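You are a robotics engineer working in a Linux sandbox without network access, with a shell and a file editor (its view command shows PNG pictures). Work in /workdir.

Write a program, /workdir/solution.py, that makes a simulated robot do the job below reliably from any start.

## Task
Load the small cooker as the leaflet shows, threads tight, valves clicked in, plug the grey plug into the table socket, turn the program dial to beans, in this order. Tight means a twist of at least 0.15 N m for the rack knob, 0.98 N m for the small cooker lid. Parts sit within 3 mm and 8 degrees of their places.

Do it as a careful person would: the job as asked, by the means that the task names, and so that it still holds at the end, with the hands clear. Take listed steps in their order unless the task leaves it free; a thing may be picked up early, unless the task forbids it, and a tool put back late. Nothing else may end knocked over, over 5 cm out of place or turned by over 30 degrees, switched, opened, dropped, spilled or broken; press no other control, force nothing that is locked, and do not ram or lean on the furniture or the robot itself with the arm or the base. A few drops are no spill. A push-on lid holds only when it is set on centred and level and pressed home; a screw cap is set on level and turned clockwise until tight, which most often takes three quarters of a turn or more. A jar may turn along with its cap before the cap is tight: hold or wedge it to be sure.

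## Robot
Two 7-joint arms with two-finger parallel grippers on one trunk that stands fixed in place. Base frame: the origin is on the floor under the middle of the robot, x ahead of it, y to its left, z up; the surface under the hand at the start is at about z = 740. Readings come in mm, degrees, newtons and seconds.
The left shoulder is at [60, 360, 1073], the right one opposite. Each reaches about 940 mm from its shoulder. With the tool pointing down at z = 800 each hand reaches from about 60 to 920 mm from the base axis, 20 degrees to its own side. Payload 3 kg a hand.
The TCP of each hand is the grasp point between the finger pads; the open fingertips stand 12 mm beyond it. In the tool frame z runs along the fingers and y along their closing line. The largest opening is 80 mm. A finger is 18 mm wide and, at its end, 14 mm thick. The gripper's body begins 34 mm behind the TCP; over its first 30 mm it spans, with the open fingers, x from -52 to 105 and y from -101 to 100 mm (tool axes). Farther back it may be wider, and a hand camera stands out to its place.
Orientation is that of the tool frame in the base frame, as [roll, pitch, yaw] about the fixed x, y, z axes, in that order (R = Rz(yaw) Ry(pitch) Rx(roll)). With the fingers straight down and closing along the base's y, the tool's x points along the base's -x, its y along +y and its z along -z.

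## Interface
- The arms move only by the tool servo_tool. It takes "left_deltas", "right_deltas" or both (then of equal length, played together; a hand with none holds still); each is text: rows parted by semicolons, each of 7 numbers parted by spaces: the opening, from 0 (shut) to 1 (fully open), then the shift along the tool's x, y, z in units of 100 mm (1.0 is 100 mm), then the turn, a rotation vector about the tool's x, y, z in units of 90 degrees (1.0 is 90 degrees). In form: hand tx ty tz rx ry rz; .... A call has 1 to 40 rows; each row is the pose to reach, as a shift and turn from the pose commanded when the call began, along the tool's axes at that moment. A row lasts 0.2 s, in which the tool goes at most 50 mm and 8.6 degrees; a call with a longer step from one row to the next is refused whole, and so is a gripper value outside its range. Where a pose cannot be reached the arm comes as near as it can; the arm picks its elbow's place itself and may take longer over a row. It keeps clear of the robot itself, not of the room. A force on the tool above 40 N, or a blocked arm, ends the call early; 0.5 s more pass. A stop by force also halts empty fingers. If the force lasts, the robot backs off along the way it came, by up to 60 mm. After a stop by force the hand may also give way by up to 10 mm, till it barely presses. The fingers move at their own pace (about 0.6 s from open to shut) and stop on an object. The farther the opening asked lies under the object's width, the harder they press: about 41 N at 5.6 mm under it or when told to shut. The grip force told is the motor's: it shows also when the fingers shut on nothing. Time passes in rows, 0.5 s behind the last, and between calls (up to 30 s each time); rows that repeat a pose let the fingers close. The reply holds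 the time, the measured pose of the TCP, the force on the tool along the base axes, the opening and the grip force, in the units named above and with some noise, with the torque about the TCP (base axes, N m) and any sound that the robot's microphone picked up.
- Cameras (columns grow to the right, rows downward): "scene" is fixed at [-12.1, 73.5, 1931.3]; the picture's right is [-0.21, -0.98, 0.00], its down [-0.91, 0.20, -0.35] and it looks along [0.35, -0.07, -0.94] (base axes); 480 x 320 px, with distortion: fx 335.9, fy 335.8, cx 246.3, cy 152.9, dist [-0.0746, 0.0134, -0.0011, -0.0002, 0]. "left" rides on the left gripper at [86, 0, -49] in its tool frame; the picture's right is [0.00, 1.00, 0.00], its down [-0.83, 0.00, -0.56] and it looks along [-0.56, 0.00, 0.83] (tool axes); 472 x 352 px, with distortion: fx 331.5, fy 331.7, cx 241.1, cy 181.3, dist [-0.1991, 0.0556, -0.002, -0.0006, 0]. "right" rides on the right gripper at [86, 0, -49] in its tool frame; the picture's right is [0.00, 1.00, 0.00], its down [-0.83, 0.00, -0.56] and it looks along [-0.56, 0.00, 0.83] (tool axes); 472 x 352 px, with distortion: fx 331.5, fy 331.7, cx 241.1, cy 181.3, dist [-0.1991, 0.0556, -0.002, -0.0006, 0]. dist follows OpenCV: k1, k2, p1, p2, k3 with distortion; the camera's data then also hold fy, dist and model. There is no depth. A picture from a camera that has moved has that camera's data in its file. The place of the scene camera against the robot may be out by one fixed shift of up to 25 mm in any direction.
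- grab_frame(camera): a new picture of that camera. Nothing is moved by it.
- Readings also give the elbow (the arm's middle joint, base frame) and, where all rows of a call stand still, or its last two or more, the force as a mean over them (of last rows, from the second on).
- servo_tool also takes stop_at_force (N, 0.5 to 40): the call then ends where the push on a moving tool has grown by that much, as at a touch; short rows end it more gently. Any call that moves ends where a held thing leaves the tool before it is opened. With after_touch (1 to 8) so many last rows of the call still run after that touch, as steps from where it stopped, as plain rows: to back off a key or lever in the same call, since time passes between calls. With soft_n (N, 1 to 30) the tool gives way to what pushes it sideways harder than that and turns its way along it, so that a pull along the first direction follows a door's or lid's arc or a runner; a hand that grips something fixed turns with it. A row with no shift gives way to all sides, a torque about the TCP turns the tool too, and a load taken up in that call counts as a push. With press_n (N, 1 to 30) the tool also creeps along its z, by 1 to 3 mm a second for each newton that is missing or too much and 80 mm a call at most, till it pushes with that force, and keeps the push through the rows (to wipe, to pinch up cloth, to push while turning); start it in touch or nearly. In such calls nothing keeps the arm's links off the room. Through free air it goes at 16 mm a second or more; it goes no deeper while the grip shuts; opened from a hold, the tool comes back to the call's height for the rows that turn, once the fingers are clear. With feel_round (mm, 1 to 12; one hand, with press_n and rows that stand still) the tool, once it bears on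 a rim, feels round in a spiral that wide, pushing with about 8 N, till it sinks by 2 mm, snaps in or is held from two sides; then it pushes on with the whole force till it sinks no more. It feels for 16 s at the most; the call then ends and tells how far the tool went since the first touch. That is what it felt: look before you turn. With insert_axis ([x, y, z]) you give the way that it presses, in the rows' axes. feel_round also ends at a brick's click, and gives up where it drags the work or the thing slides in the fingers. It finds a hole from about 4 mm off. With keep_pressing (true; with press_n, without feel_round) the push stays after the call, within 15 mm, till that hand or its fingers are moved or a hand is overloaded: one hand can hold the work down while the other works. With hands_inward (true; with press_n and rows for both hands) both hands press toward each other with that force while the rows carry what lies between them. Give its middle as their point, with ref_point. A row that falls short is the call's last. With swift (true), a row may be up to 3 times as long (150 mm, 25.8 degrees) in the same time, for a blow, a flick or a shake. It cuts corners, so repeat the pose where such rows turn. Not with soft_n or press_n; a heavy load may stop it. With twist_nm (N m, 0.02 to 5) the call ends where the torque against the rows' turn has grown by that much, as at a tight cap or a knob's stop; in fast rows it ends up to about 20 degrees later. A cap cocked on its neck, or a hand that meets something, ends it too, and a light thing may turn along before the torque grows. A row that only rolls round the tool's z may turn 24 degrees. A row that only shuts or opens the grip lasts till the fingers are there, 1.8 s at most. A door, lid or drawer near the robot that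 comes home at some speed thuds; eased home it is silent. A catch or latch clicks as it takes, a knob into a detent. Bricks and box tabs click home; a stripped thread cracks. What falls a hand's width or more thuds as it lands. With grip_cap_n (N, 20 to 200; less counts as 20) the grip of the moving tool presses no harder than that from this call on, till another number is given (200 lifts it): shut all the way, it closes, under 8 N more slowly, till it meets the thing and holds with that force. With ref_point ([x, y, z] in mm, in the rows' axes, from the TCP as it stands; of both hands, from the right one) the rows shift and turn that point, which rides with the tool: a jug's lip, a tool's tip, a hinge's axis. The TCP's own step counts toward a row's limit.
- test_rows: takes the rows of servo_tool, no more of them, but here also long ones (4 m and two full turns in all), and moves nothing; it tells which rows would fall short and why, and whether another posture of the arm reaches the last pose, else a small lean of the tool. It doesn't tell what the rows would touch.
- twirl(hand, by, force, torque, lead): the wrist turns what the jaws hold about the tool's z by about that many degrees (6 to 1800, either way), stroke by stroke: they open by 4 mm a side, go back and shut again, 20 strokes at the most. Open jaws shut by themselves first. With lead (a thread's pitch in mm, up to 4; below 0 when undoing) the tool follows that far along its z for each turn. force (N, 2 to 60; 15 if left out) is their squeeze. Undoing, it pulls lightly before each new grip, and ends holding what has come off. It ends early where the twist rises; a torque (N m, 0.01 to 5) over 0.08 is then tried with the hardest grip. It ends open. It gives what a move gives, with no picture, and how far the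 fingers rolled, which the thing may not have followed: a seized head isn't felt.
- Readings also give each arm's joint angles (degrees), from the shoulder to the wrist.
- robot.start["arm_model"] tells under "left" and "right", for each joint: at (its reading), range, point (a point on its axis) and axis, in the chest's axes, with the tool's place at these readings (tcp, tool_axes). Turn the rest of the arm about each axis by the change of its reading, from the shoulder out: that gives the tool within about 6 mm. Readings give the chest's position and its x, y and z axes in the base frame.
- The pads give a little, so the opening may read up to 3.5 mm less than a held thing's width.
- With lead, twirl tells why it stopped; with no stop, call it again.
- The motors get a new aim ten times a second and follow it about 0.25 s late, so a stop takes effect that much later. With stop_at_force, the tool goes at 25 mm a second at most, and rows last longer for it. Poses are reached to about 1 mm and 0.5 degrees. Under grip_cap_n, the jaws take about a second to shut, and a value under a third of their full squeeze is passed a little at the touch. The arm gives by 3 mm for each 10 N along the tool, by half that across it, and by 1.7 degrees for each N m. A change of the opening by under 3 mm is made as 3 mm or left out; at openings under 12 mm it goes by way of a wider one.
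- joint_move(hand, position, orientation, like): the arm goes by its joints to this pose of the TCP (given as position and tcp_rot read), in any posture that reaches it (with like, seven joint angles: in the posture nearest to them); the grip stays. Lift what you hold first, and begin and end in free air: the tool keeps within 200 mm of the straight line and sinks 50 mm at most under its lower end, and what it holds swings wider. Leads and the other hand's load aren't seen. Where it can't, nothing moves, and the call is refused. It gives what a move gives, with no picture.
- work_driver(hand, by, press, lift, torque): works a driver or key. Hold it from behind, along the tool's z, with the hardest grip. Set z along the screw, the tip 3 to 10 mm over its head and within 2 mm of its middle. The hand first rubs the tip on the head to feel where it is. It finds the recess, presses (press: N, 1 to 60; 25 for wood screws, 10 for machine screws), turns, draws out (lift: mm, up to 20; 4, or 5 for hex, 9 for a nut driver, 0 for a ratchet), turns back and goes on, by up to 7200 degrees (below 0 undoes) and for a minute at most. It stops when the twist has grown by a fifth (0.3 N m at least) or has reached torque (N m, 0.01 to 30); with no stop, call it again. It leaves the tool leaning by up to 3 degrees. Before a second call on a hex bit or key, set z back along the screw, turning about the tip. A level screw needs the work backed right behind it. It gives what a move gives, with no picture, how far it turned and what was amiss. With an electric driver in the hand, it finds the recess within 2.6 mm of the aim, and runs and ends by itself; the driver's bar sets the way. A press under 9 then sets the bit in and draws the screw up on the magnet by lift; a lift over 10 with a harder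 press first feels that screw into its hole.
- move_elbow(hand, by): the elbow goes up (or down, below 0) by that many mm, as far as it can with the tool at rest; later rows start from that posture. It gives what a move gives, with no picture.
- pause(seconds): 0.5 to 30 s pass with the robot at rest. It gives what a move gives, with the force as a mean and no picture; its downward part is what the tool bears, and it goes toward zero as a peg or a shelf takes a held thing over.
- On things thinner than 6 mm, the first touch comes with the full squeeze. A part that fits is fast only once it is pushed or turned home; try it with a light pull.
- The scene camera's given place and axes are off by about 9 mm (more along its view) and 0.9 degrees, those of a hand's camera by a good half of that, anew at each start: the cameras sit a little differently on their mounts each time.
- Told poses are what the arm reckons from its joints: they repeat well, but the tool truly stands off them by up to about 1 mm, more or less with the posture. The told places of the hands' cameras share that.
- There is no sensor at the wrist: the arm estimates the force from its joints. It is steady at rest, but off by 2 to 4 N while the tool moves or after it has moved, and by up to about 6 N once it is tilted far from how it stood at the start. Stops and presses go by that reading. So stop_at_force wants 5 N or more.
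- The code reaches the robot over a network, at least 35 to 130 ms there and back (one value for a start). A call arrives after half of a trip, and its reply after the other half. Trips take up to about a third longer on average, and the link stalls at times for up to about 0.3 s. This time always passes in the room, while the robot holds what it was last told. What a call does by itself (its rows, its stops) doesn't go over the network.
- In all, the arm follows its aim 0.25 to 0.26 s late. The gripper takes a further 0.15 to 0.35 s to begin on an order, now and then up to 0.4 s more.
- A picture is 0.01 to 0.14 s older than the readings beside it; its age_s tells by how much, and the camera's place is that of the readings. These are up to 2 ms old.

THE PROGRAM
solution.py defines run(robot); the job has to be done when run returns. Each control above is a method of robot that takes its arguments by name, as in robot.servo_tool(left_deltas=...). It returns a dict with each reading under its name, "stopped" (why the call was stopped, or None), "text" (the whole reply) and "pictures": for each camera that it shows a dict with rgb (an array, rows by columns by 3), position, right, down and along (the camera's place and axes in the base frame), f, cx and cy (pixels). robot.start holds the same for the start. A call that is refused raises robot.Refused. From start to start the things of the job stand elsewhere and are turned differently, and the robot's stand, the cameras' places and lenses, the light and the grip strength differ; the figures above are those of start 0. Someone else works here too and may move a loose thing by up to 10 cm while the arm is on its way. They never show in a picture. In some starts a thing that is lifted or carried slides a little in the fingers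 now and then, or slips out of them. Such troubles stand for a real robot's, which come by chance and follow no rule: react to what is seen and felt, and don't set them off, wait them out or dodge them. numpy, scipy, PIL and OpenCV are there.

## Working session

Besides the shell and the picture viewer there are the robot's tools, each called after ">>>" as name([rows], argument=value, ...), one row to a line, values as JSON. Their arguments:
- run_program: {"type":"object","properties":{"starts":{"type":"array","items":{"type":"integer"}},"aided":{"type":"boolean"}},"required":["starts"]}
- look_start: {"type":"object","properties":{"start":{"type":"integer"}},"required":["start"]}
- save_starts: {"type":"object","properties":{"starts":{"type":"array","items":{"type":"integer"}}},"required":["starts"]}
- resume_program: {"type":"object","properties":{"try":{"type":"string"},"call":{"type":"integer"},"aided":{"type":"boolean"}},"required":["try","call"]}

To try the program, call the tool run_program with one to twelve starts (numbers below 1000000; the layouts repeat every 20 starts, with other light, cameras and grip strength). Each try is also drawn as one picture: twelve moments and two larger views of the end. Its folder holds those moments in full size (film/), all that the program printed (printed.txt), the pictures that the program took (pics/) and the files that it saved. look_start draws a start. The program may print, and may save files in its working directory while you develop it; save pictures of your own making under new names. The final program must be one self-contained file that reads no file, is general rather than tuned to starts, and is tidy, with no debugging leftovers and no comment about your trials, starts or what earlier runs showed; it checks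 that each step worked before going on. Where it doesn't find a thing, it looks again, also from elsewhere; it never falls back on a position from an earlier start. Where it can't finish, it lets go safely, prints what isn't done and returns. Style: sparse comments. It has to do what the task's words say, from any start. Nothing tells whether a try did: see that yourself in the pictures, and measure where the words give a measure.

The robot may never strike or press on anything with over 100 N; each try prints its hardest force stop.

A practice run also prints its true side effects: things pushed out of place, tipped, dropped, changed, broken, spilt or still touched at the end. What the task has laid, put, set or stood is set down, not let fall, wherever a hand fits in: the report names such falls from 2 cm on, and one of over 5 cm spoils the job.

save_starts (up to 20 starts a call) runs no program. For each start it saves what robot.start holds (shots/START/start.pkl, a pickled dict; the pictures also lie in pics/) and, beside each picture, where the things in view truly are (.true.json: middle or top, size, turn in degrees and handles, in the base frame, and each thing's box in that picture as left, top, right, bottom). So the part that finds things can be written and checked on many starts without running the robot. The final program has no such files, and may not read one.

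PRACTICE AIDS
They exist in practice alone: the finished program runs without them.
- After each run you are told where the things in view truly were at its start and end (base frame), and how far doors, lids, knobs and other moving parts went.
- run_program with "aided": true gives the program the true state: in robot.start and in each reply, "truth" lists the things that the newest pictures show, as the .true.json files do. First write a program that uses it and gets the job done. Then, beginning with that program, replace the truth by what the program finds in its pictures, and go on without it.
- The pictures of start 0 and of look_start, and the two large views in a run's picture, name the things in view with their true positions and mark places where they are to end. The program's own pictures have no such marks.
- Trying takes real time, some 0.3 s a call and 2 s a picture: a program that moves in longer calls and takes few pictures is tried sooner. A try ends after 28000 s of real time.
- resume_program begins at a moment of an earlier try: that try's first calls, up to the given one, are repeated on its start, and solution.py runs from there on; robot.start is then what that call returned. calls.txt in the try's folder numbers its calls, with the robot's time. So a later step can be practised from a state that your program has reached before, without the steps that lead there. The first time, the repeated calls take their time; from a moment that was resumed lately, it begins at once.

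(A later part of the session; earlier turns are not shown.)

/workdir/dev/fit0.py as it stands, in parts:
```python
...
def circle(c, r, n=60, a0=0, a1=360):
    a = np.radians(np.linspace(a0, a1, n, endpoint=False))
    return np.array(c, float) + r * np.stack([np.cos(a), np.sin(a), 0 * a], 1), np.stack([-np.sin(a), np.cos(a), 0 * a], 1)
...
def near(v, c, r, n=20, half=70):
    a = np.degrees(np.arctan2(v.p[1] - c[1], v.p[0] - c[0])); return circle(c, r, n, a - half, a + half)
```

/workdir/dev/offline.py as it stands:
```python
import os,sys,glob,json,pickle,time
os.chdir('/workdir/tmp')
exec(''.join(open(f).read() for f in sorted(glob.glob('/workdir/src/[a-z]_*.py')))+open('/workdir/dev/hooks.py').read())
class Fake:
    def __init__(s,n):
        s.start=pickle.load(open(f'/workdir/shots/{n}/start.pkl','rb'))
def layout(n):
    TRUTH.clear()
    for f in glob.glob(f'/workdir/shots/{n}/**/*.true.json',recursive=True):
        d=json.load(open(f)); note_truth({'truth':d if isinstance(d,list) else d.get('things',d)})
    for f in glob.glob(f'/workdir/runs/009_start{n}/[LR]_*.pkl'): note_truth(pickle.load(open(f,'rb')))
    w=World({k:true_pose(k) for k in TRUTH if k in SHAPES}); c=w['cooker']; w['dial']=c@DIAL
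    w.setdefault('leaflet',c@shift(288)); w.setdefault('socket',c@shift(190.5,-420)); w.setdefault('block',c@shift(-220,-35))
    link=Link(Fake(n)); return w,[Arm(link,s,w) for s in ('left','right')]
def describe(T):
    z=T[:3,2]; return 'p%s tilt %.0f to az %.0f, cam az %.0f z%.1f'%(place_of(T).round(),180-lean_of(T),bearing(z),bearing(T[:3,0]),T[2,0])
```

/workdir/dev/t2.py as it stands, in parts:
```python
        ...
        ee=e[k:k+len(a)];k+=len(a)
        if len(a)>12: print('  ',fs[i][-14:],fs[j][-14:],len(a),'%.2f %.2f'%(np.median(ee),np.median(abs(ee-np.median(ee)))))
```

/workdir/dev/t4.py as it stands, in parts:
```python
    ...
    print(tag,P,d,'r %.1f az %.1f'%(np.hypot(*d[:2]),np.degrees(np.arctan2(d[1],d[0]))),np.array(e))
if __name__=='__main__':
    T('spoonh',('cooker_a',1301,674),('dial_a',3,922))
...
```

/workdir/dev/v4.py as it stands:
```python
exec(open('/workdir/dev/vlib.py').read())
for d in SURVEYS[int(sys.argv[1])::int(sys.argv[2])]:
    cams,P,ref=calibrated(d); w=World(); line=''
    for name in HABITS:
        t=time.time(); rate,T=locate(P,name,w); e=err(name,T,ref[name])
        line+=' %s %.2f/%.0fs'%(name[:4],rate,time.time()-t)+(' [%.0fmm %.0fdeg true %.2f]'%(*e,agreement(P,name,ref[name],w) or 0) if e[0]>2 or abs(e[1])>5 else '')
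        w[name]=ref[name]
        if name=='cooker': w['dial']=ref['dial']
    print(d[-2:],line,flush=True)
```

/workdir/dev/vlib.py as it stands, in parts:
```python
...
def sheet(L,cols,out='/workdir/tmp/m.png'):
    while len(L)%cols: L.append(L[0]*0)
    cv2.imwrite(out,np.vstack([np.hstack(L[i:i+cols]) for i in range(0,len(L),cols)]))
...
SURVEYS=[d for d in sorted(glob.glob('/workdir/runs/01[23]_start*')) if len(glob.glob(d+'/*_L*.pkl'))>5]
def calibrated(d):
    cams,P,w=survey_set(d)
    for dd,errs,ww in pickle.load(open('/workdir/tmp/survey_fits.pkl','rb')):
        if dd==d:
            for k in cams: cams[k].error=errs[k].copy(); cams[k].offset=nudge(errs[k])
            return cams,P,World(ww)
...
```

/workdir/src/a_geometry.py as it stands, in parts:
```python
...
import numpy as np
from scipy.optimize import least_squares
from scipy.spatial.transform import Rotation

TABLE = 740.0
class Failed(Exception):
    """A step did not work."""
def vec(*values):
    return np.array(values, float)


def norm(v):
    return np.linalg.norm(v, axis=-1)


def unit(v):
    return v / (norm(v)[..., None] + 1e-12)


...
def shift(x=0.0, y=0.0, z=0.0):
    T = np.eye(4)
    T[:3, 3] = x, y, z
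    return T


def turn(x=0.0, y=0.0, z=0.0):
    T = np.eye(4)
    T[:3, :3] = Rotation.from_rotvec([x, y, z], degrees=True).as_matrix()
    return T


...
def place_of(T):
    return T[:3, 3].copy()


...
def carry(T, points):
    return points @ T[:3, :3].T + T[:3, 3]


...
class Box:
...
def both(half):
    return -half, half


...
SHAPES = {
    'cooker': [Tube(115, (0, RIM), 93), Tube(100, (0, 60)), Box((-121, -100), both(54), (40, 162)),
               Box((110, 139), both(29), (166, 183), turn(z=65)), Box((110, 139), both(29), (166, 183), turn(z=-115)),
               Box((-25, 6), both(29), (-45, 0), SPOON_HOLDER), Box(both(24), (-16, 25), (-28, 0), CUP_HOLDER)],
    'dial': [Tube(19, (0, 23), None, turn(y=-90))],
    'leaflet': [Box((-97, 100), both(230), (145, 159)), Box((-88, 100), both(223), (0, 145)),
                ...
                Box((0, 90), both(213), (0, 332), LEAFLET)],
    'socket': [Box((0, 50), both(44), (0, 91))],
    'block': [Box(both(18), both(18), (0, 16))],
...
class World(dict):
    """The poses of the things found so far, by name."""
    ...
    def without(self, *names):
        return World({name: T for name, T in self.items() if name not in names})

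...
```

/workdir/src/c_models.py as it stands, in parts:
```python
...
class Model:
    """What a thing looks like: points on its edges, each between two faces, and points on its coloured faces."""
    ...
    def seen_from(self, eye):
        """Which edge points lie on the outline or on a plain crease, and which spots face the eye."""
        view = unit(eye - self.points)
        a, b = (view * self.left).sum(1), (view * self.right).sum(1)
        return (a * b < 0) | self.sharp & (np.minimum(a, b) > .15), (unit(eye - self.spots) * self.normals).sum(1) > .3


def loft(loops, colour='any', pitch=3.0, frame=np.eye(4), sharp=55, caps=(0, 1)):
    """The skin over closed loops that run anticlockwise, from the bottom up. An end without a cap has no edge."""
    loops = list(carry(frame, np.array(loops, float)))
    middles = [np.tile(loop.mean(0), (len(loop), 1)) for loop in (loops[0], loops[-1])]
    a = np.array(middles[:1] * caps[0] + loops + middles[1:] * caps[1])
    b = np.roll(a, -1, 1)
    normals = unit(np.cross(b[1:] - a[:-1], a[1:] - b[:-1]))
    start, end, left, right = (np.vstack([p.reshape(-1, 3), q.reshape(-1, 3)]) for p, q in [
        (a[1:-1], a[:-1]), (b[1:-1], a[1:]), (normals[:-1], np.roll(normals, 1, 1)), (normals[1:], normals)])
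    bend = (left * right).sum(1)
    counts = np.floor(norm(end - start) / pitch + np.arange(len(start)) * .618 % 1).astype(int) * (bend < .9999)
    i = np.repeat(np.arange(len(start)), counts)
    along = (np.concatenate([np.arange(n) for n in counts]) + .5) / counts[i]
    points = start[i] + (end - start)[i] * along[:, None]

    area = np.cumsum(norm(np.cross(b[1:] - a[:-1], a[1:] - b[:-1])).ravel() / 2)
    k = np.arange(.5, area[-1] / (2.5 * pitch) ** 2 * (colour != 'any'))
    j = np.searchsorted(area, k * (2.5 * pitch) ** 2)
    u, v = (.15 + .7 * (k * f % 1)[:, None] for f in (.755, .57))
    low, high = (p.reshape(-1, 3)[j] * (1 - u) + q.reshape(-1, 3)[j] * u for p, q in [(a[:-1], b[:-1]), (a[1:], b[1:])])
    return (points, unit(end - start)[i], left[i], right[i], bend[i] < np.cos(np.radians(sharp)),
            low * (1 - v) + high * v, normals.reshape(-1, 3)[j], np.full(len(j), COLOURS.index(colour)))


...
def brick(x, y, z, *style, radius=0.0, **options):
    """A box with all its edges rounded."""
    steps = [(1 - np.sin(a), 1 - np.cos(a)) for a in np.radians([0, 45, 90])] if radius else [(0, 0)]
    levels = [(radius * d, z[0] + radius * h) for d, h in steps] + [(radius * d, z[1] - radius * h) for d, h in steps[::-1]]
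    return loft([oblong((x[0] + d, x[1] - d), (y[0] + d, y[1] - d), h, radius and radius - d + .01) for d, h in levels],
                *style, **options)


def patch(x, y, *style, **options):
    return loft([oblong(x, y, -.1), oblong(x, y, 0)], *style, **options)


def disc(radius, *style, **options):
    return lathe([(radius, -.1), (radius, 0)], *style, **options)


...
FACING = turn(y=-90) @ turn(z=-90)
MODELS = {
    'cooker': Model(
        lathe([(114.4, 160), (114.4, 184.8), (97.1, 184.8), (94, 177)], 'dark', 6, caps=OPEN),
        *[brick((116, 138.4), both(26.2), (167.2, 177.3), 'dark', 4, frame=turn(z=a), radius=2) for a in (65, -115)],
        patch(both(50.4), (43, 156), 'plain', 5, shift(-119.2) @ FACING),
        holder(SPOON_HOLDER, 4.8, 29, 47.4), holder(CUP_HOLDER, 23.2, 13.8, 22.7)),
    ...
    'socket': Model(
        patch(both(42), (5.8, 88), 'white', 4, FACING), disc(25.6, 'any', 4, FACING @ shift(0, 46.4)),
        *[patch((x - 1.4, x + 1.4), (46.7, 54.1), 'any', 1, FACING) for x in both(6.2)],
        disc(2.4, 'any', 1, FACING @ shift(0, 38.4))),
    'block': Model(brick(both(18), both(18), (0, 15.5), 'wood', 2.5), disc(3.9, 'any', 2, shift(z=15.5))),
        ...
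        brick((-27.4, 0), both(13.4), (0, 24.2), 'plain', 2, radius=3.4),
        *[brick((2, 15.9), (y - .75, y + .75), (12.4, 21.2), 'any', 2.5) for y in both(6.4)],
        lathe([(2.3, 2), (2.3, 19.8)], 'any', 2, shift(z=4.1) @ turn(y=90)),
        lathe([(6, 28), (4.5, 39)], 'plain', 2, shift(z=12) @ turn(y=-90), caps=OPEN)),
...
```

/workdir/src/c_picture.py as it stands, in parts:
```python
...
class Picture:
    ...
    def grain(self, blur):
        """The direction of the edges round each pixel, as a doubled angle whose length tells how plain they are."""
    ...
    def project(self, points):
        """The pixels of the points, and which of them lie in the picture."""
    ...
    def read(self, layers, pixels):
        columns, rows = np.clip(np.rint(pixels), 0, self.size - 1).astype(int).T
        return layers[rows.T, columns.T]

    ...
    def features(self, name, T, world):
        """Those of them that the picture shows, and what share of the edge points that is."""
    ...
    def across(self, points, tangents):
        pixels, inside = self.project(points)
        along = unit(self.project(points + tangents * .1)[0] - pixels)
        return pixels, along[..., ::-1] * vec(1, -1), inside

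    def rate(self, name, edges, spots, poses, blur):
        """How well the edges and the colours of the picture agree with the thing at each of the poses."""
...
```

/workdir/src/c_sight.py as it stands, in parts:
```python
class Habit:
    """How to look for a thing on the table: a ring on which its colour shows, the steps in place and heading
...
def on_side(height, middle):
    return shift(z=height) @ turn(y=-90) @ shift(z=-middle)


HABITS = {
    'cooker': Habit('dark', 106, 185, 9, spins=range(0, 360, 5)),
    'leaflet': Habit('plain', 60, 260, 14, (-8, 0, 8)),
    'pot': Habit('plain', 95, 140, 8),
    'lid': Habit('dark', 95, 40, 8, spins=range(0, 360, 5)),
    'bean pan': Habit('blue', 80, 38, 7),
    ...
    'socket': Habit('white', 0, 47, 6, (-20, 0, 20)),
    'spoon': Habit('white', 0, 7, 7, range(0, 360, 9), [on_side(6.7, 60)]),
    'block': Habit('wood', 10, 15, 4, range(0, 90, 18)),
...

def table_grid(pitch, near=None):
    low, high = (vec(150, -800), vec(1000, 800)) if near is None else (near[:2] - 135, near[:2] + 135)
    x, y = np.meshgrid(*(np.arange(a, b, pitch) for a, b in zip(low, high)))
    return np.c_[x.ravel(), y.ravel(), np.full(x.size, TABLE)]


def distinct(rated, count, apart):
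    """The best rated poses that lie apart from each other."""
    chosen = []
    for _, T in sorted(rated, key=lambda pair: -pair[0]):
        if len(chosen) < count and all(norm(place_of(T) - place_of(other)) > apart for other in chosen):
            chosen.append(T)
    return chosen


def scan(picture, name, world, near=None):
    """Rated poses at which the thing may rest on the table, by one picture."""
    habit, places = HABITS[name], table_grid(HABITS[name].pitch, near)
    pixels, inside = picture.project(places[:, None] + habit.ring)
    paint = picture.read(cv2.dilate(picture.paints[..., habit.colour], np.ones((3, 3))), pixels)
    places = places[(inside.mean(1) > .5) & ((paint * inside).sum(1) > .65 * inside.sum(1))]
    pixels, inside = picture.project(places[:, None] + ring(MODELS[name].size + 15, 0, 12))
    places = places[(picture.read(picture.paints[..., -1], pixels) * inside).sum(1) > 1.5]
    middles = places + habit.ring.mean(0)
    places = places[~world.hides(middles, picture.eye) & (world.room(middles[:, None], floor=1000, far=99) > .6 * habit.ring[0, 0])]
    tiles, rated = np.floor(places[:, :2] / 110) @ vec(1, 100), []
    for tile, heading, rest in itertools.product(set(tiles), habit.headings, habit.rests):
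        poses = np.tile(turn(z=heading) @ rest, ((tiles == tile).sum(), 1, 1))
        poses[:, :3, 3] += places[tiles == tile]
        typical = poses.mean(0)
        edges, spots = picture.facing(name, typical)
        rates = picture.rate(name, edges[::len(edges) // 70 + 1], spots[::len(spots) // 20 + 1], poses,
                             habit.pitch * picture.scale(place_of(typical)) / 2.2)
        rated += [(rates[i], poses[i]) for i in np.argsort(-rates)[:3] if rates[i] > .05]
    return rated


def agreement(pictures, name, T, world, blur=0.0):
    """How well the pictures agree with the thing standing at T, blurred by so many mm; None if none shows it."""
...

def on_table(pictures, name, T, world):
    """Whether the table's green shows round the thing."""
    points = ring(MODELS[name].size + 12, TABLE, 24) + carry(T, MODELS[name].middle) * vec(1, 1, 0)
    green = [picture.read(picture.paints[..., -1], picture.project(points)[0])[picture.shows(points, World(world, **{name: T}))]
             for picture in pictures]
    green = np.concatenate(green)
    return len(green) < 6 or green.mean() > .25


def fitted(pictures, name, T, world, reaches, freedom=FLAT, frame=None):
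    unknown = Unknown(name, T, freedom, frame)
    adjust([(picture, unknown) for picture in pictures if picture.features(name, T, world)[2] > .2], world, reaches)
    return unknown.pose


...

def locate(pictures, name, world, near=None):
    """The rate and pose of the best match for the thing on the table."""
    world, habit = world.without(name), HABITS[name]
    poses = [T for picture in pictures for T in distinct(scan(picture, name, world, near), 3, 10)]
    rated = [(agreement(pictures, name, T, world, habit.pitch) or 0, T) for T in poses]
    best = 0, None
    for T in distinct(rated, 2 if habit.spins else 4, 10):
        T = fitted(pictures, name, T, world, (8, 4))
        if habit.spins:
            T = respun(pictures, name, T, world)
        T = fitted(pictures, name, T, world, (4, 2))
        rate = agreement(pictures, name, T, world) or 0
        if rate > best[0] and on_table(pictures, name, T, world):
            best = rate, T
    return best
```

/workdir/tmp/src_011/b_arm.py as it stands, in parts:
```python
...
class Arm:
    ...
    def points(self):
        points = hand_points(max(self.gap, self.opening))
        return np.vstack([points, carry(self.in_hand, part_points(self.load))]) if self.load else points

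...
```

View /workdir/tmp/m.png

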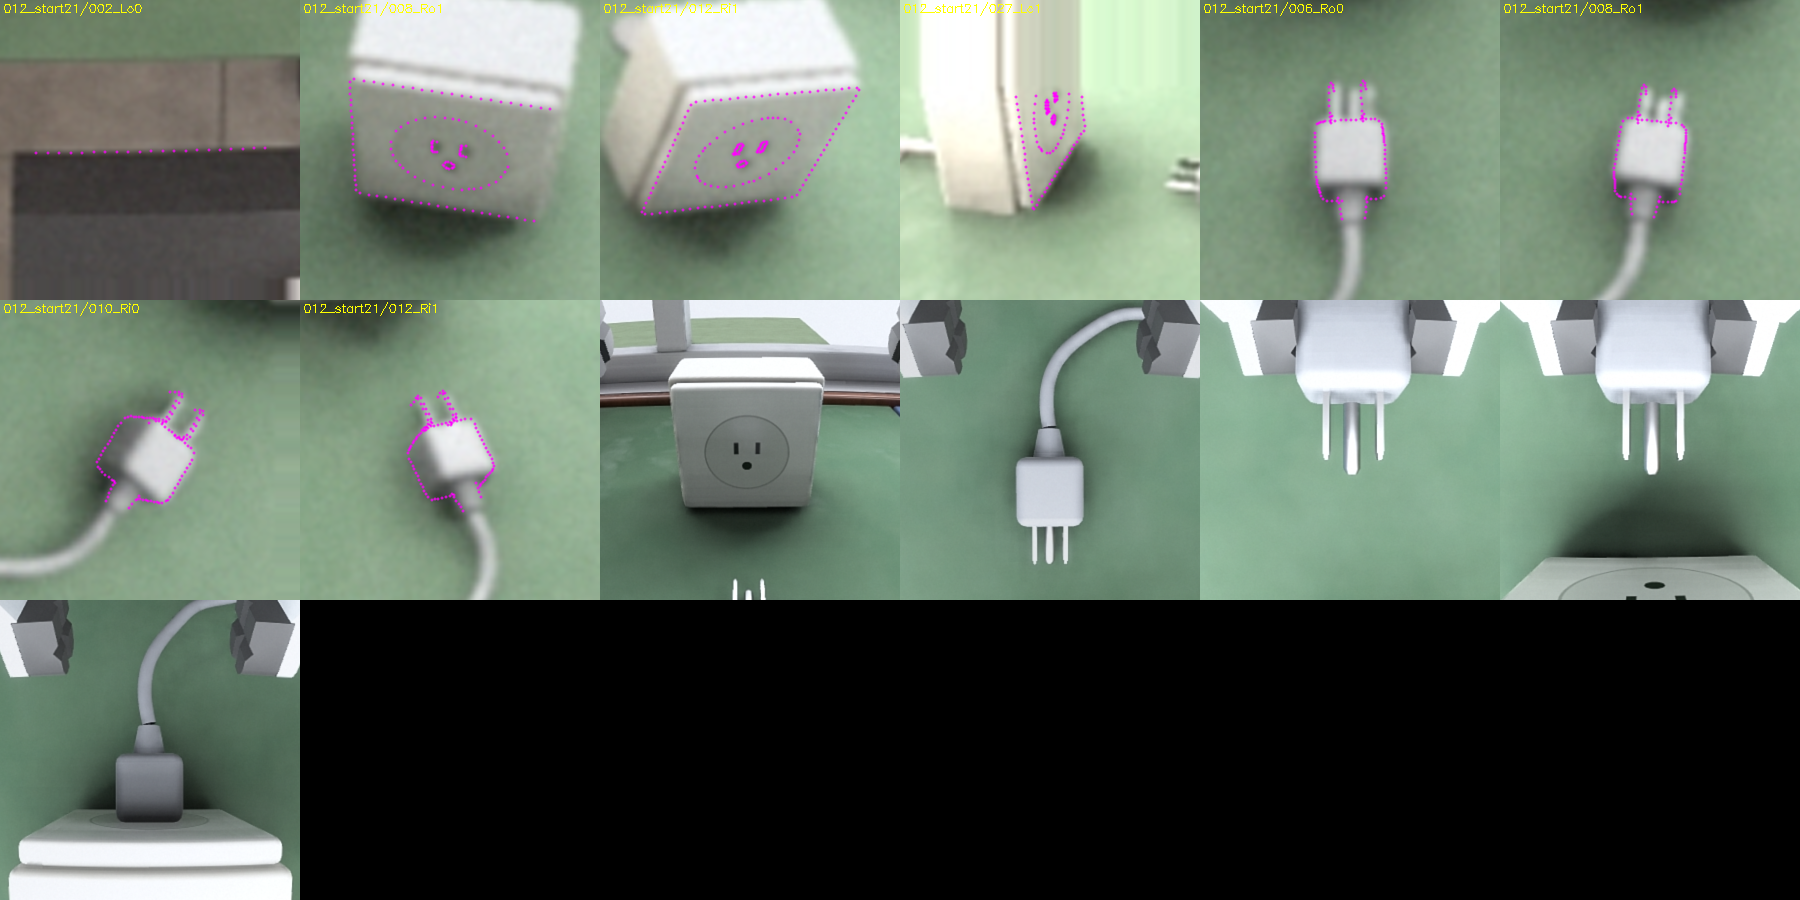

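```bash
cd /workdir && cat > dev/v6.py <<'E'
exec(open('/workdir/dev/vlib.py').read())
cams,P,ref=calibrated(SURVEYS[1]); name='plug'; T=ref[name]; m=MODELS[name]
for p in [p for p in P if p.features(name,T,ref)[2]>.3][:2]:
    e,s,f=p.features(name,T,ref); px,n,_=p.across(carry(T,m.points[e]),m.tangents[e]@T[:3,:3].T); g=p.read(p.grain(0),px)
    match=g[:,0]*(n[:,0]**2-n[:,1]**2)+g[:,1]*2*n[:,0]*n[:,1]; x=m.points[e][:,0]; tz=abs(m.tangents[e][:,2])>.9
    for lab,i in [('pins',x>1),('body',(x<1)&(x>-27.6)),('tail',x<-27.6),('vertical',tz),('other',~tz)]: print(lab,i.sum(),match[i].mean().round(2))
    print(p.read(p.paints,p.project(carry(T,m.spots[s]))[0])[:,-2].mean())
# socket box
def box(p): return Model(brick((p[0],p[1]),both(p[2]),(p[3],p[4]),'white',4,radius=2),brick((0,p[5]),both(42),(5.8,88),'white',4,radius=1.5))
D=[calibrated(d) for d in SURVEYS[::2]]
def val(p):
    MODELS['socket']=box(p); return np.mean([agreement(P,'socket',ref['socket'],ref) for _,P,ref in D])
p=np.array([10,48,44,0,90,8.]); best=val(p)
for st in (3,1.5,.7):
    for i in range(6):
        for sg in (1,-1):
            while True:
                q=p.copy(); q[i]+=sg*st; v=val(q)
                if v>best+.001: p,best=q,v
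                else: break
    print(p,best)
E
python dev/v6.py
```

```text
pins 26 -0.03
body 67 0.39
tail 10 0.79
vertical 33 0.04
other 70 0.46
0.99185795
pins 26 -0.04
body 68 0.41
tail 10 0.83
vertical 36 0.08
other 68 0.47
0.96528053
[10. 54. 44.  3. 93.  8.] 0.7519823226128182
[10.  54.  45.5  3.  93.   6.5] 0.760120934820117
[10.7 53.3 45.5  3.  93.   6.5] 0.7653506627334751
```

```bash
cd /workdir && python - <<'E'
s=open('src/c_models.py').read()
s=s.replace('''        return (a * b < 0) | self.sharp & (np.minimum(a, b) > .15), (unit(eye - self.spots) * self.normals).sum(1) > .3
''','''        edges = ((a * b < 0) | self.sharp & (np.minimum(a, b) > .15)) & (np.abs((view * self.tangents).sum(1)) < .88)
        return edges, (unit(eye - self.spots) * self.normals).sum(1) > .3
''')
s=s.replace('''        patch(both(42), (5.8, 88), 'white', 4, FACING), disc(25.6, 'any', 4, FACING @ shift(0, 46.4)),
''','''        patch(both(42), (5.8, 88), 'white', 4, FACING), disc(25.6, 'any', 4, FACING @ shift(0, 46.4)),
        brick((10.7, 53.3), both(45.5), (3, 93), 'white', 5, radius=2),
''')
open('src/c_models.py','w').write(s)
g=open('src/a_geometry.py').read()
g=g.replace("'socket': [Box((0, 50), both(44), (0, 91))]","'socket': [Box((0, 10), both(43), (4, 89)), Box((10, 54), both(46), (0, 93))]")
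open('src/a_geometry.py','w').write(g)
s=open('src/c_sight.py').read()
s=s.replace("Habit('white', 0, 7, 7, range(0, 360, 9), [on_side(6.7, 60)])","Habit('white', 12, 7, 7, range(0, 360, 9), [on_side(6.7, 32)])")
open('src/c_sight.py','w').write(s)
E
export OMP_NUM_THREADS=1 OPENBLAS_NUM_THREADS=1; python dev/v4.py 0 2 > tmp/a.txt & python dev/v4.py 1 2; wait; cat tmp/a.txt
```

```text
21  cook 0.58/5s leaf 0.74/2s [10mm 0deg true 0.70] pot 0.84/2s lid 0.71/4s bean 0.81/1s rice 0.83/1s rack 0.70/2s sock 0.45/2s [1012mm 1deg true 0.50] spoo 0.88/7s bloc 0.81/2s plug 0.37/11s knob 0.78/1s drip 0.73/7s stea 0.61/2s floa 0.51/1s
24  cook 0.58/5s leaf 0.83/2s [5mm 1deg true 0.68] pot 0.85/2s lid 0.73/4s bean 0.84/1s rice 0.86/0s rack 0.76/2s sock 0.46/2s [1027mm 14deg true 0.47] spoo 0.88/7s bloc 0.81/2s plug 0.42/11s knob 0.81/1s drip 0.74/7s stea 0.47/2s floa 0.60/1s
27  cook 0.68/5s leaf 0.65/2s [734mm 0deg true 0.77] pot 0.83/2s lid 0.79/4s bean 0.80/1s rice 0.80/1s rack 0.77/2s sock 0.62/2s spoo 0.91/8s bloc 0.79/2s plug 0.48/11s [737mm 130deg true 0.47] knob 0.80/2s drip 0.69/7s stea 0.55/2s floa 0.56/1s
31  cook 0.69/5s leaf 0.77/2s [10mm 0deg true 0.69] pot 0.85/2s lid 0.76/3s bean 0.85/1s rice 0.80/0s rack 0.75/2s sock 0.62/2s spoo 0.91/8s bloc 0.83/2s plug 0.33/12s [730mm 155deg true 0.45] knob 0.83/2s drip 0.76/8s stea 0.62/2s floa 0.56/1s
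34  cook 0.66/5s leaf 0.75/2s [12mm 0deg true 0.71] pot 0.87/2s lid 0.70/4s bean 0.82/1s rice 0.83/0s rack 0.74/2s sock 0.58/2s spoo 0.91/7s bloc 0.79/2s plug 0.44/12s knob 0.80/1s drip 0.70/8s stea 0.55/2s floa 0.59/1s
38  cook 0.69/5s leaf 0.77/2s [10mm -0deg true 0.60] pot 0.82/2s lid 0.78/3s bean 0.80/1s rice 0.80/1s rack 0.75/2s sock 0.65/2s spoo 0.87/8s bloc 0.83/2s plug 0.53/11s knob 0.83/2s drip 0.76/8s stea 0.60/3s floa 0.58/1s
20  cook 0.60/5s leaf 0.84/2s [5mm -0deg true 0.74] pot 0.86/2s lid 0.70/4s bean 0.86/1s rice 0.84/0s rack 0.77/2s sock 0.54/2s spoo 0.90/6s bloc 0.82/2s plug 0.42/10s knob 0.83/2s drip 0.72/7s stea 0.64/2s floa 0.57/1s
23  cook 0.67/5s leaf 0.76/2s [9mm 0deg true 0.41] pot 0.88/2s lid 0.70/3s bean 0.85/1s rice 0.81/1s rack 0.75/2s sock 0.61/2s spoo 0.90/6s bloc 0.80/2s plug 0.55/12s knob 0.81/2s drip 0.74/7s stea 0.66/2s floa 0.60/1s
26  cook 0.65/5s leaf 0.86/2s [5mm -0deg true 0.63] pot 0.88/2s lid 0.75/3s bean 0.79/1s rice 0.78/1s rack 0.73/2s sock 0.62/2s spoo 0.91/7s bloc 0.84/2s plug 0.47/11s knob 0.81/1s drip 0.77/8s stea 0.62/2s floa 0.58/1s
29  cook 0.67/5s leaf 0.75/2s [9mm -0deg true 0.71] pot 0.86/2s lid 0.71/3s bean 0.77/1s rice 0.82/0s rack 0.73/2s sock 0.51/2s spoo 0.90/5s bloc 0.79/2s plug 0.46/11s knob 0.81/1s drip 0.77/8s stea 0.59/2s [617mm 0deg true 0.55] floa 0.62/1s
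33  cook 0.64/6s leaf 0.82/2s [4mm -0deg true 0.69] pot 0.86/2s lid 0.74/3s bean 0.82/1s rice 0.84/1s rack 0.72/2s sock 0.61/2s spoo 0.90/8s bloc 0.82/2s plug 0.46/11s knob 0.80/1s drip 0.74/8s stea 0.58/2s floa 0.51/1s
35  cook 0.67/6s leaf 0.83/2s [6mm 0deg true 0.63] pot 0.87/2s lid 0.76/3s bean 0.82/1s rice 0.86/1s rack 0.73/2s sock 0.60/2s spoo 0.92/7s bloc 0.82/2s plug 0.44/11s knob 0.80/1s drip 0.78/8s stea 0.55/2s floa 0.62/1s
39  cook 0.66/6s leaf 0.61/2s [728mm -0deg true 0.74] pot 0.84/2s lid 0.74/4s bean 0.78/1s rice 0.82/1s rack 0.75/2s sock 0.51/2s spoo 0.89/10s bloc 0.80/2s plug 0.40/12s knob 0.81/1s drip 0.75/8s stea 0.55/3s floa 0.60/1s
```

```bash
cd /workdir && python - <<'E'
s=open('src/c_models.py').read()
s=s.replace('''        self.points, self.tangents, self.left, self.right, self.sharp, self.spots, self.normals, self.colours = \\
            (np.concatenate(column) for column in zip(*pieces))
''','''        (self.points, self.tangents, self.left, self.right, self.sharp, self.sight,
         self.spots, self.normals, self.colours) = (np.concatenate(column) for column in zip(*pieces))
''')
s=s.replace('''        return edges, (unit(eye''','''        return edges & (norm(eye - self.middle) < self.sight), (unit(eye''')
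s=s.replace("sharp=55, caps=(0, 1)):","sharp=55, caps=(0, 1), sight=1e4):")
s=s.replace('''An end without a cap has no edge."""''','''An end without a cap has no edge;
    sight is the distance up to which the piece can be made out."""''')
s=s.replace("bend[i] < np.cos(np.radians(sharp)),\n            low","bend[i] < np.cos(np.radians(sharp)),\n            np.full(len(i), sight), low")
s=s.replace("(12.4, 21.2), 'any', 2.5)","(12.4, 21.2), 'any', 2.5, sight=260)").replace("shift(z=4.1) @ turn(y=90))","shift(z=4.1) @ turn(y=90), sight=260)")
s=s.replace("(46.7, 54.1), 'any', 1, FACING)","(46.7, 54.1), 'any', 1, FACING, sight=380)").replace("FACING @ shift(0, 38.4))","FACING @ shift(0, 38.4), sight=380)")
open('src/c_models.py','w').write(s)
s=open('src/c_sight.py').read()
a=s.index("def table_grid"); b=s.index("def distinct")
s=s[:a]+'''def table_grid(pitch, near=None):
    low, high = (vec(100, -900), vec(1200, 900)) if near is None else (near[:2] - 135, near[:2] + 135)
    x, y = np.meshgrid(*(np.arange(a, b, pitch) for a, b in zip(low, high)))
    return np.dstack([x, y, np.full(x.shape, TABLE)])


def table_outline(pictures):
    """The straight edges round the green top, as rows of an outward normal and an offset."""
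    grid, green = table_grid(8), 0
    for picture in pictures:
        pixels, inside = picture.project(grid)
        green = np.maximum(green, picture.read(picture.paints[..., -1], pixels) * inside)
    green = cv2.morphologyEx((green > .6).astype(np.uint8), cv2.MORPH_OPEN, np.ones((5, 5)))
    count, labels = cv2.connectedComponents(green)
    if count < 2:
        raise Failed('the table was not found')
    return ConvexHull(grid[labels == np.bincount(labels[green > 0]).argmax()][:, :2]).equations


'''+s[b:]
a=s.index("def on_table"); b=s.index("def fitted")
s=s[:a]+s[b:]
s=s.replace(" and on_table(pictures, name, T, world)","")
s=s.replace('''table_grid(HABITS[name].pitch, near)
''','''table_grid(HABITS[name].pitch, near).reshape(-1, 3)
    places = places[world.inland(places) > 0]
''')
s=s.replace("def scan(picture, name, world, near=None):","def scan(picture, name, places, world):")
s=s.replace('''    habit, places = HABITS[name], table_grid(HABITS[name].pitch, near).reshape(-1, 3)
    places = places[world.inland(places) > 0]
''','''    habit = HABITS[name]
''')
s=s.replace('''def locate(pictures, name, world, near=None):
    """The rate and pose of the best match for the thing on the table."""
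    world, habit = world.without(name), HABITS[name]
    poses = [T for picture in pictures for T in distinct(scan(picture, name, world, near), 3, 10)]
''','''def inland(outline, places):
    return -(places[..., :2] @ outline[:, :2].T + outline[:, 2]).max(-1)


def locate(pictures, name, world, outline, near=None):
    """The rate and pose of the best match for the thing on the table."""
    world, habit = world.without(name), HABITS[name]
    places = table_grid(habit.pitch, near)
    places = places[inland(outline, places) > -10]
    poses = [T for picture in pictures for T in distinct(scan(picture, name, places, world), 3, 10)]
''')
open('src/c_sight.py','w').write(s)
g=open('src/a_geometry.py').read()
g=g.replace("from scipy.optimize import least_squares\n","from scipy.spatial import ConvexHull\n")
open('src/a_geometry.py','w').write(g)
v=open('dev/v4.py').read()
v=v.replace("line=''","line=''; out=table_outline(P); G=table_grid(5); G=G[inland(out,G)>0]-place_of(ref['cooker']); line+=str((G.min(0)[:2],G.max(0)[:2])).replace('array','')").replace("locate(P,name,w)","locate(P,name,w,out)")
v=v.replace("line+=' %s %.2f/%.0fs'%(name[:4],rate,time.time()-t)","line+=' %s %.2f'%(name[:4],rate)").replace("if e[0]>2 or","if e[0]>2+10*(name=='leaflet') or")
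v=v.replace("        w[name]=ref[name]\n","        w[name]=ref[name]\n").replace("    print(d[-2:]","""    line+='\\n      second best:'
    for name in list(HABITS)[6:]:
        w2=World(w); w2[name+' ']=w[name]; SHAPES[name+' ']=SHAPES[name]; w2=w2.without(*[k for k in list(HABITS)[list(HABITS).index(name):]]); r,T=locate(P,name,w2,out); line+=' %s %.2f'%(name[:4],r)
        if r>.3: line+='(%s)'%min(ref,key=lambda k:norm(place_of(ref[k])-place_of(T)))[:4]
    print(d[-2:]""")
open('dev/v4.py','w').write(v)
E
export OMP_NUM_THREADS=1 OPENBLAS_NUM_THREADS=1; time (python dev/v4.py 0 2 > tmp/a.txt & python dev/v4.py 1 2; wait; cat tmp/a.txt)
```

```text
21 (([-309.09, -590.96]), ([390.91, 594.04])) cook 0.57 leaf 0.76 pot 0.84 lid 0.71 bean 0.82 rice 0.82 rack 0.70 sock 0.52 spoo 0.88 bloc 0.81 plug 0.34 [117mm 22deg true 0.38] knob 0.78 drip 0.73 stea 0.61 floa 0.51
      second best: rack 0.14 sock 0.52(sock) spoo 0.30(pot) bloc 0.09 plug 0.34(spoo) knob 0.78(knob) drip 0.39(spoo) stea 0.36(knob) floa 0.51(floa)
24 (([-310.05, -590.39]), ([389.95, 594.61])) cook 0.58 leaf 0.83 pot 0.85 lid 0.73 bean 0.84 rice 0.87 rack 0.76 sock 0.53 spoo 0.88 bloc 0.81 plug 0.33 [105mm 9deg true 0.44] knob 0.80 drip 0.74 stea 0.48 floa 0.61
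      second best: rack 0.12 sock 0.54(sock) spoo 0.22 bloc 0.07 plug 0.33(spoo) knob 0.16 drip 0.36(spoo) stea 0.24 floa 0.60(floa)
27 (([-308.62, -591.61]), ([381.38, 593.39])) cook 0.68 leaf 0.37 [82mm -2deg true 0.77] pot 0.83 lid 0.79 bean 0.80 rice 0.80 rack 0.77 sock 0.74 spoo 0.91 bloc 0.79 plug 0.53 knob 0.80 drip 0.69 stea 0.55 floa 0.55
      second best: rack 0.17 sock 0.74(sock) spoo 0.37(spoo) bloc 0.10 plug 0.40(spoo) knob 0.04 drip 0.26 stea 0.19 floa 0.16
31 (([-300.49, -591.03]), ([379.51, 593.97])) cook 0.69 leaf 0.86 pot 0.86 lid 0.76 bean 0.85 rice 0.78 rack 0.75 sock 0.74 spoo 0.91 bloc 0.83 plug 0.51 knob 0.83 drip 0.76 stea 0.62 floa 0.56
      second best: rack 0.20 sock 0.74(sock) spoo 0.36(lid) bloc 0.05 plug 0.42(pot) knob 0.08 drip 0.33(pot) stea 0.18 floa 0.56(floa)
34 (([-303.38, -591.41]), ([386.62, 593.59])) cook 0.66 leaf 0.75 pot 0.87 lid 0.70 bean 0.82 rice 0.85 rack 0.74 sock 0.70 spoo 0.91 bloc 0.79 plug 0.47 knob 0.80 drip 0.70 stea 0.54 floa 0.59
      second best: rack 0.14 sock 0.70(sock) spoo 0.24 bloc 0.14 plug 0.40(spoo) knob 0.06 drip 0.37(lid) stea 0.16 floa 0.18
38 (([-301.17, -590.81]), ([378.83, 594.19])) cook 0.70 leaf 0.79 pot 0.83 lid 0.78 bean 0.80 rice 0.78 rack 0.75 sock 0.75 spoo 0.87 bloc 0.83 plug 0.59 knob 0.83 drip 0.76 stea 0.61 floa 0.57
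      second best: rack 0.20 sock 0.75(sock) spoo 0.31(spoo) bloc 0.09 plug 0.39(spoo) knob 0.07 drip 0.31(spoo) stea 0.26 floa 0.57(floa)
20 (([-304.87, -595.89]), ([385.13, 589.11])) cook 0.60 leaf 0.84 pot 0.86 lid 0.70 bean 0.85 rice 0.84 rack 0.77 sock 0.65 spoo 0.90 bloc 0.82 plug 0.45 knob 0.83 drip 0.72 stea 0.64 floa 0.57
      second best: rack 0.14 sock 0.66(sock) spoo 0.35(spoo) bloc 0.06 plug 0.39(spoo) knob 0.16 drip 0.39(lid) stea 0.12 floa 0.57(floa)
23 (([-305.67, -596.  ]), ([384.33, 599.  ])) cook 0.67 leaf 0.76 pot 0.88 lid 0.70 bean 0.84 rice 0.81 rack 0.75 sock 0.72 spoo 0.90 bloc 0.80 plug 0.59 knob 0.81 drip 0.74 stea 0.66 floa 0.60
      second best: rack 0.16 sock 0.72(sock) spoo 0.18 bloc 0.06 plug 0.37(spoo) knob 0.08 drip 0.48(lid) stea 0.15 floa 0.60(floa)
26 (([-309.92, -591.42]), ([380.08, 593.58])) cook 0.66 leaf 0.86 pot 0.88 lid 0.75 bean 0.79 rice 0.79 rack 0.73 sock 0.73 spoo 0.91 bloc 0.84 plug 0.51 knob 0.81 drip 0.77 stea 0.63 floa 0.58
      second best: rack 0.17 sock 0.73(sock) spoo 0.34(spoo) bloc 0.06 plug 0.32(drip) knob 0.02 drip 0.35(rice) stea 0.42(rack) floa 0.18
29 (([-303.31, -600.52]), ([386.69, 594.48])) cook 0.67 leaf 0.76 pot 0.86 lid 0.71 bean 0.78 rice 0.83 rack 0.73 sock 0.58 spoo 0.90 bloc 0.79 plug 0.49 knob 0.81 drip 0.77 stea 0.54 floa 0.62
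      second best: rack 0.15 sock 0.60(sock) spoo 0.20 bloc 0.16 plug 0.40(drip) knob 0.05 drip 0.44(rice) stea 0.15 floa 0.62(floa)
33 (([-309.91, -592.16]), ([380.09, 592.84])) cook 0.64 leaf 0.82 pot 0.86 lid 0.74 bean 0.82 rice 0.85 rack 0.72 sock 0.71 spoo 0.90 bloc 0.82 plug 0.53 knob 0.80 drip 0.74 stea 0.58 floa 0.51
      second best: rack 0.16 sock 0.71(sock) spoo 0.18 bloc 0.17 plug 0.43(spoo) knob 0.04 drip 0.37(rice) stea 0.30(rice) floa 0.15
35 (([-310.98, -590.1 ]), ([389.02, 594.9 ])) cook 0.67 leaf 0.83 pot 0.87 lid 0.76 bean 0.82 rice 0.85 rack 0.73 sock 0.71 spoo 0.92 bloc 0.82 plug 0.48 knob 0.79 drip 0.78 stea 0.54 floa 0.63
      second best: rack 0.21 sock 0.70(sock) spoo 0.26 bloc 0.14 plug 0.31(spoo) knob 0.06 drip 0.33(spoo) stea 0.40(knob) floa 0.62(floa)
39 (([-303.39, -597.46]), ([381.61, 587.54])) cook 0.66 leaf 0.58 [606mm 0deg true 0.74] pot 0.83 lid 0.74 bean 0.79 rice 0.83 rack 0.75 sock 0.61 spoo 0.89 bloc 0.80 plug 0.45 knob 0.81 drip 0.75 stea 0.55 floa 0.60
      second best: rack 0.10 sock 0.62(sock) spoo 0.34(lid) bloc 0.06 plug 0.35(spoo) knob 0.05 drip 0.29 stea 0.18 floa 0.61(floa)
real	7m50.214s
user	14m9.670s
sys	0m6.320s
```

```bash
cd /workdir && cat > dev/v7.py <<'E'
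exec(open('/workdir/dev/vlib.py').read())
def heat(p,name,T,w,sc=8,half=22):
    m=MODELS[name]; e,s,f=p.features(name,T,w); px,n,_=p.across(carry(T,m.points[e]),m.tangents[e]@T[:3,:3].T); g=p.read(p.grain(0),px)
    match=g[:,0]*(n[:,0]**2-n[:,1]**2)+g[:,1]*2*n[:,0]*n[:,1]; c=np.round(px.mean(0)); im=cv2.resize(cv2.getRectSubPix(p.rgb[...,::-1].astype(np.uint8),(2*half+1,)*2,tuple(c.tolist())),None,fx=sc,fy=sc,interpolation=cv2.INTER_CUBIC)
    for u,v in zip(px,match): cv2.circle(im,tuple(np.round((u-c+half+.5)*sc).astype(int).tolist()),2,(255,0,0) if v>.6 else (0,255,255) if v>.1 else (0,0,255),-1)
    cv2.putText(im,'%.2f %.2f'%(match.mean(),p.rate(name,e,s,T[None],0)[0]),(3,14),0,.5,(255,0,255),1); return im
if __name__=='__main__' and len(sys.argv)>1:
  L=[]
  for d in SURVEYS[1:4:2]:
    cams,P,ref=calibrated(d)
    for name in sys.argv[1:]: L+=[heat(p,name,ref[name],ref) for p in P if p.features(name,ref[name],ref)[2]>.3][:3]
  sheet(L,6)
E
python dev/v7.py plug 'float valve'
```

```text
(no output)
```

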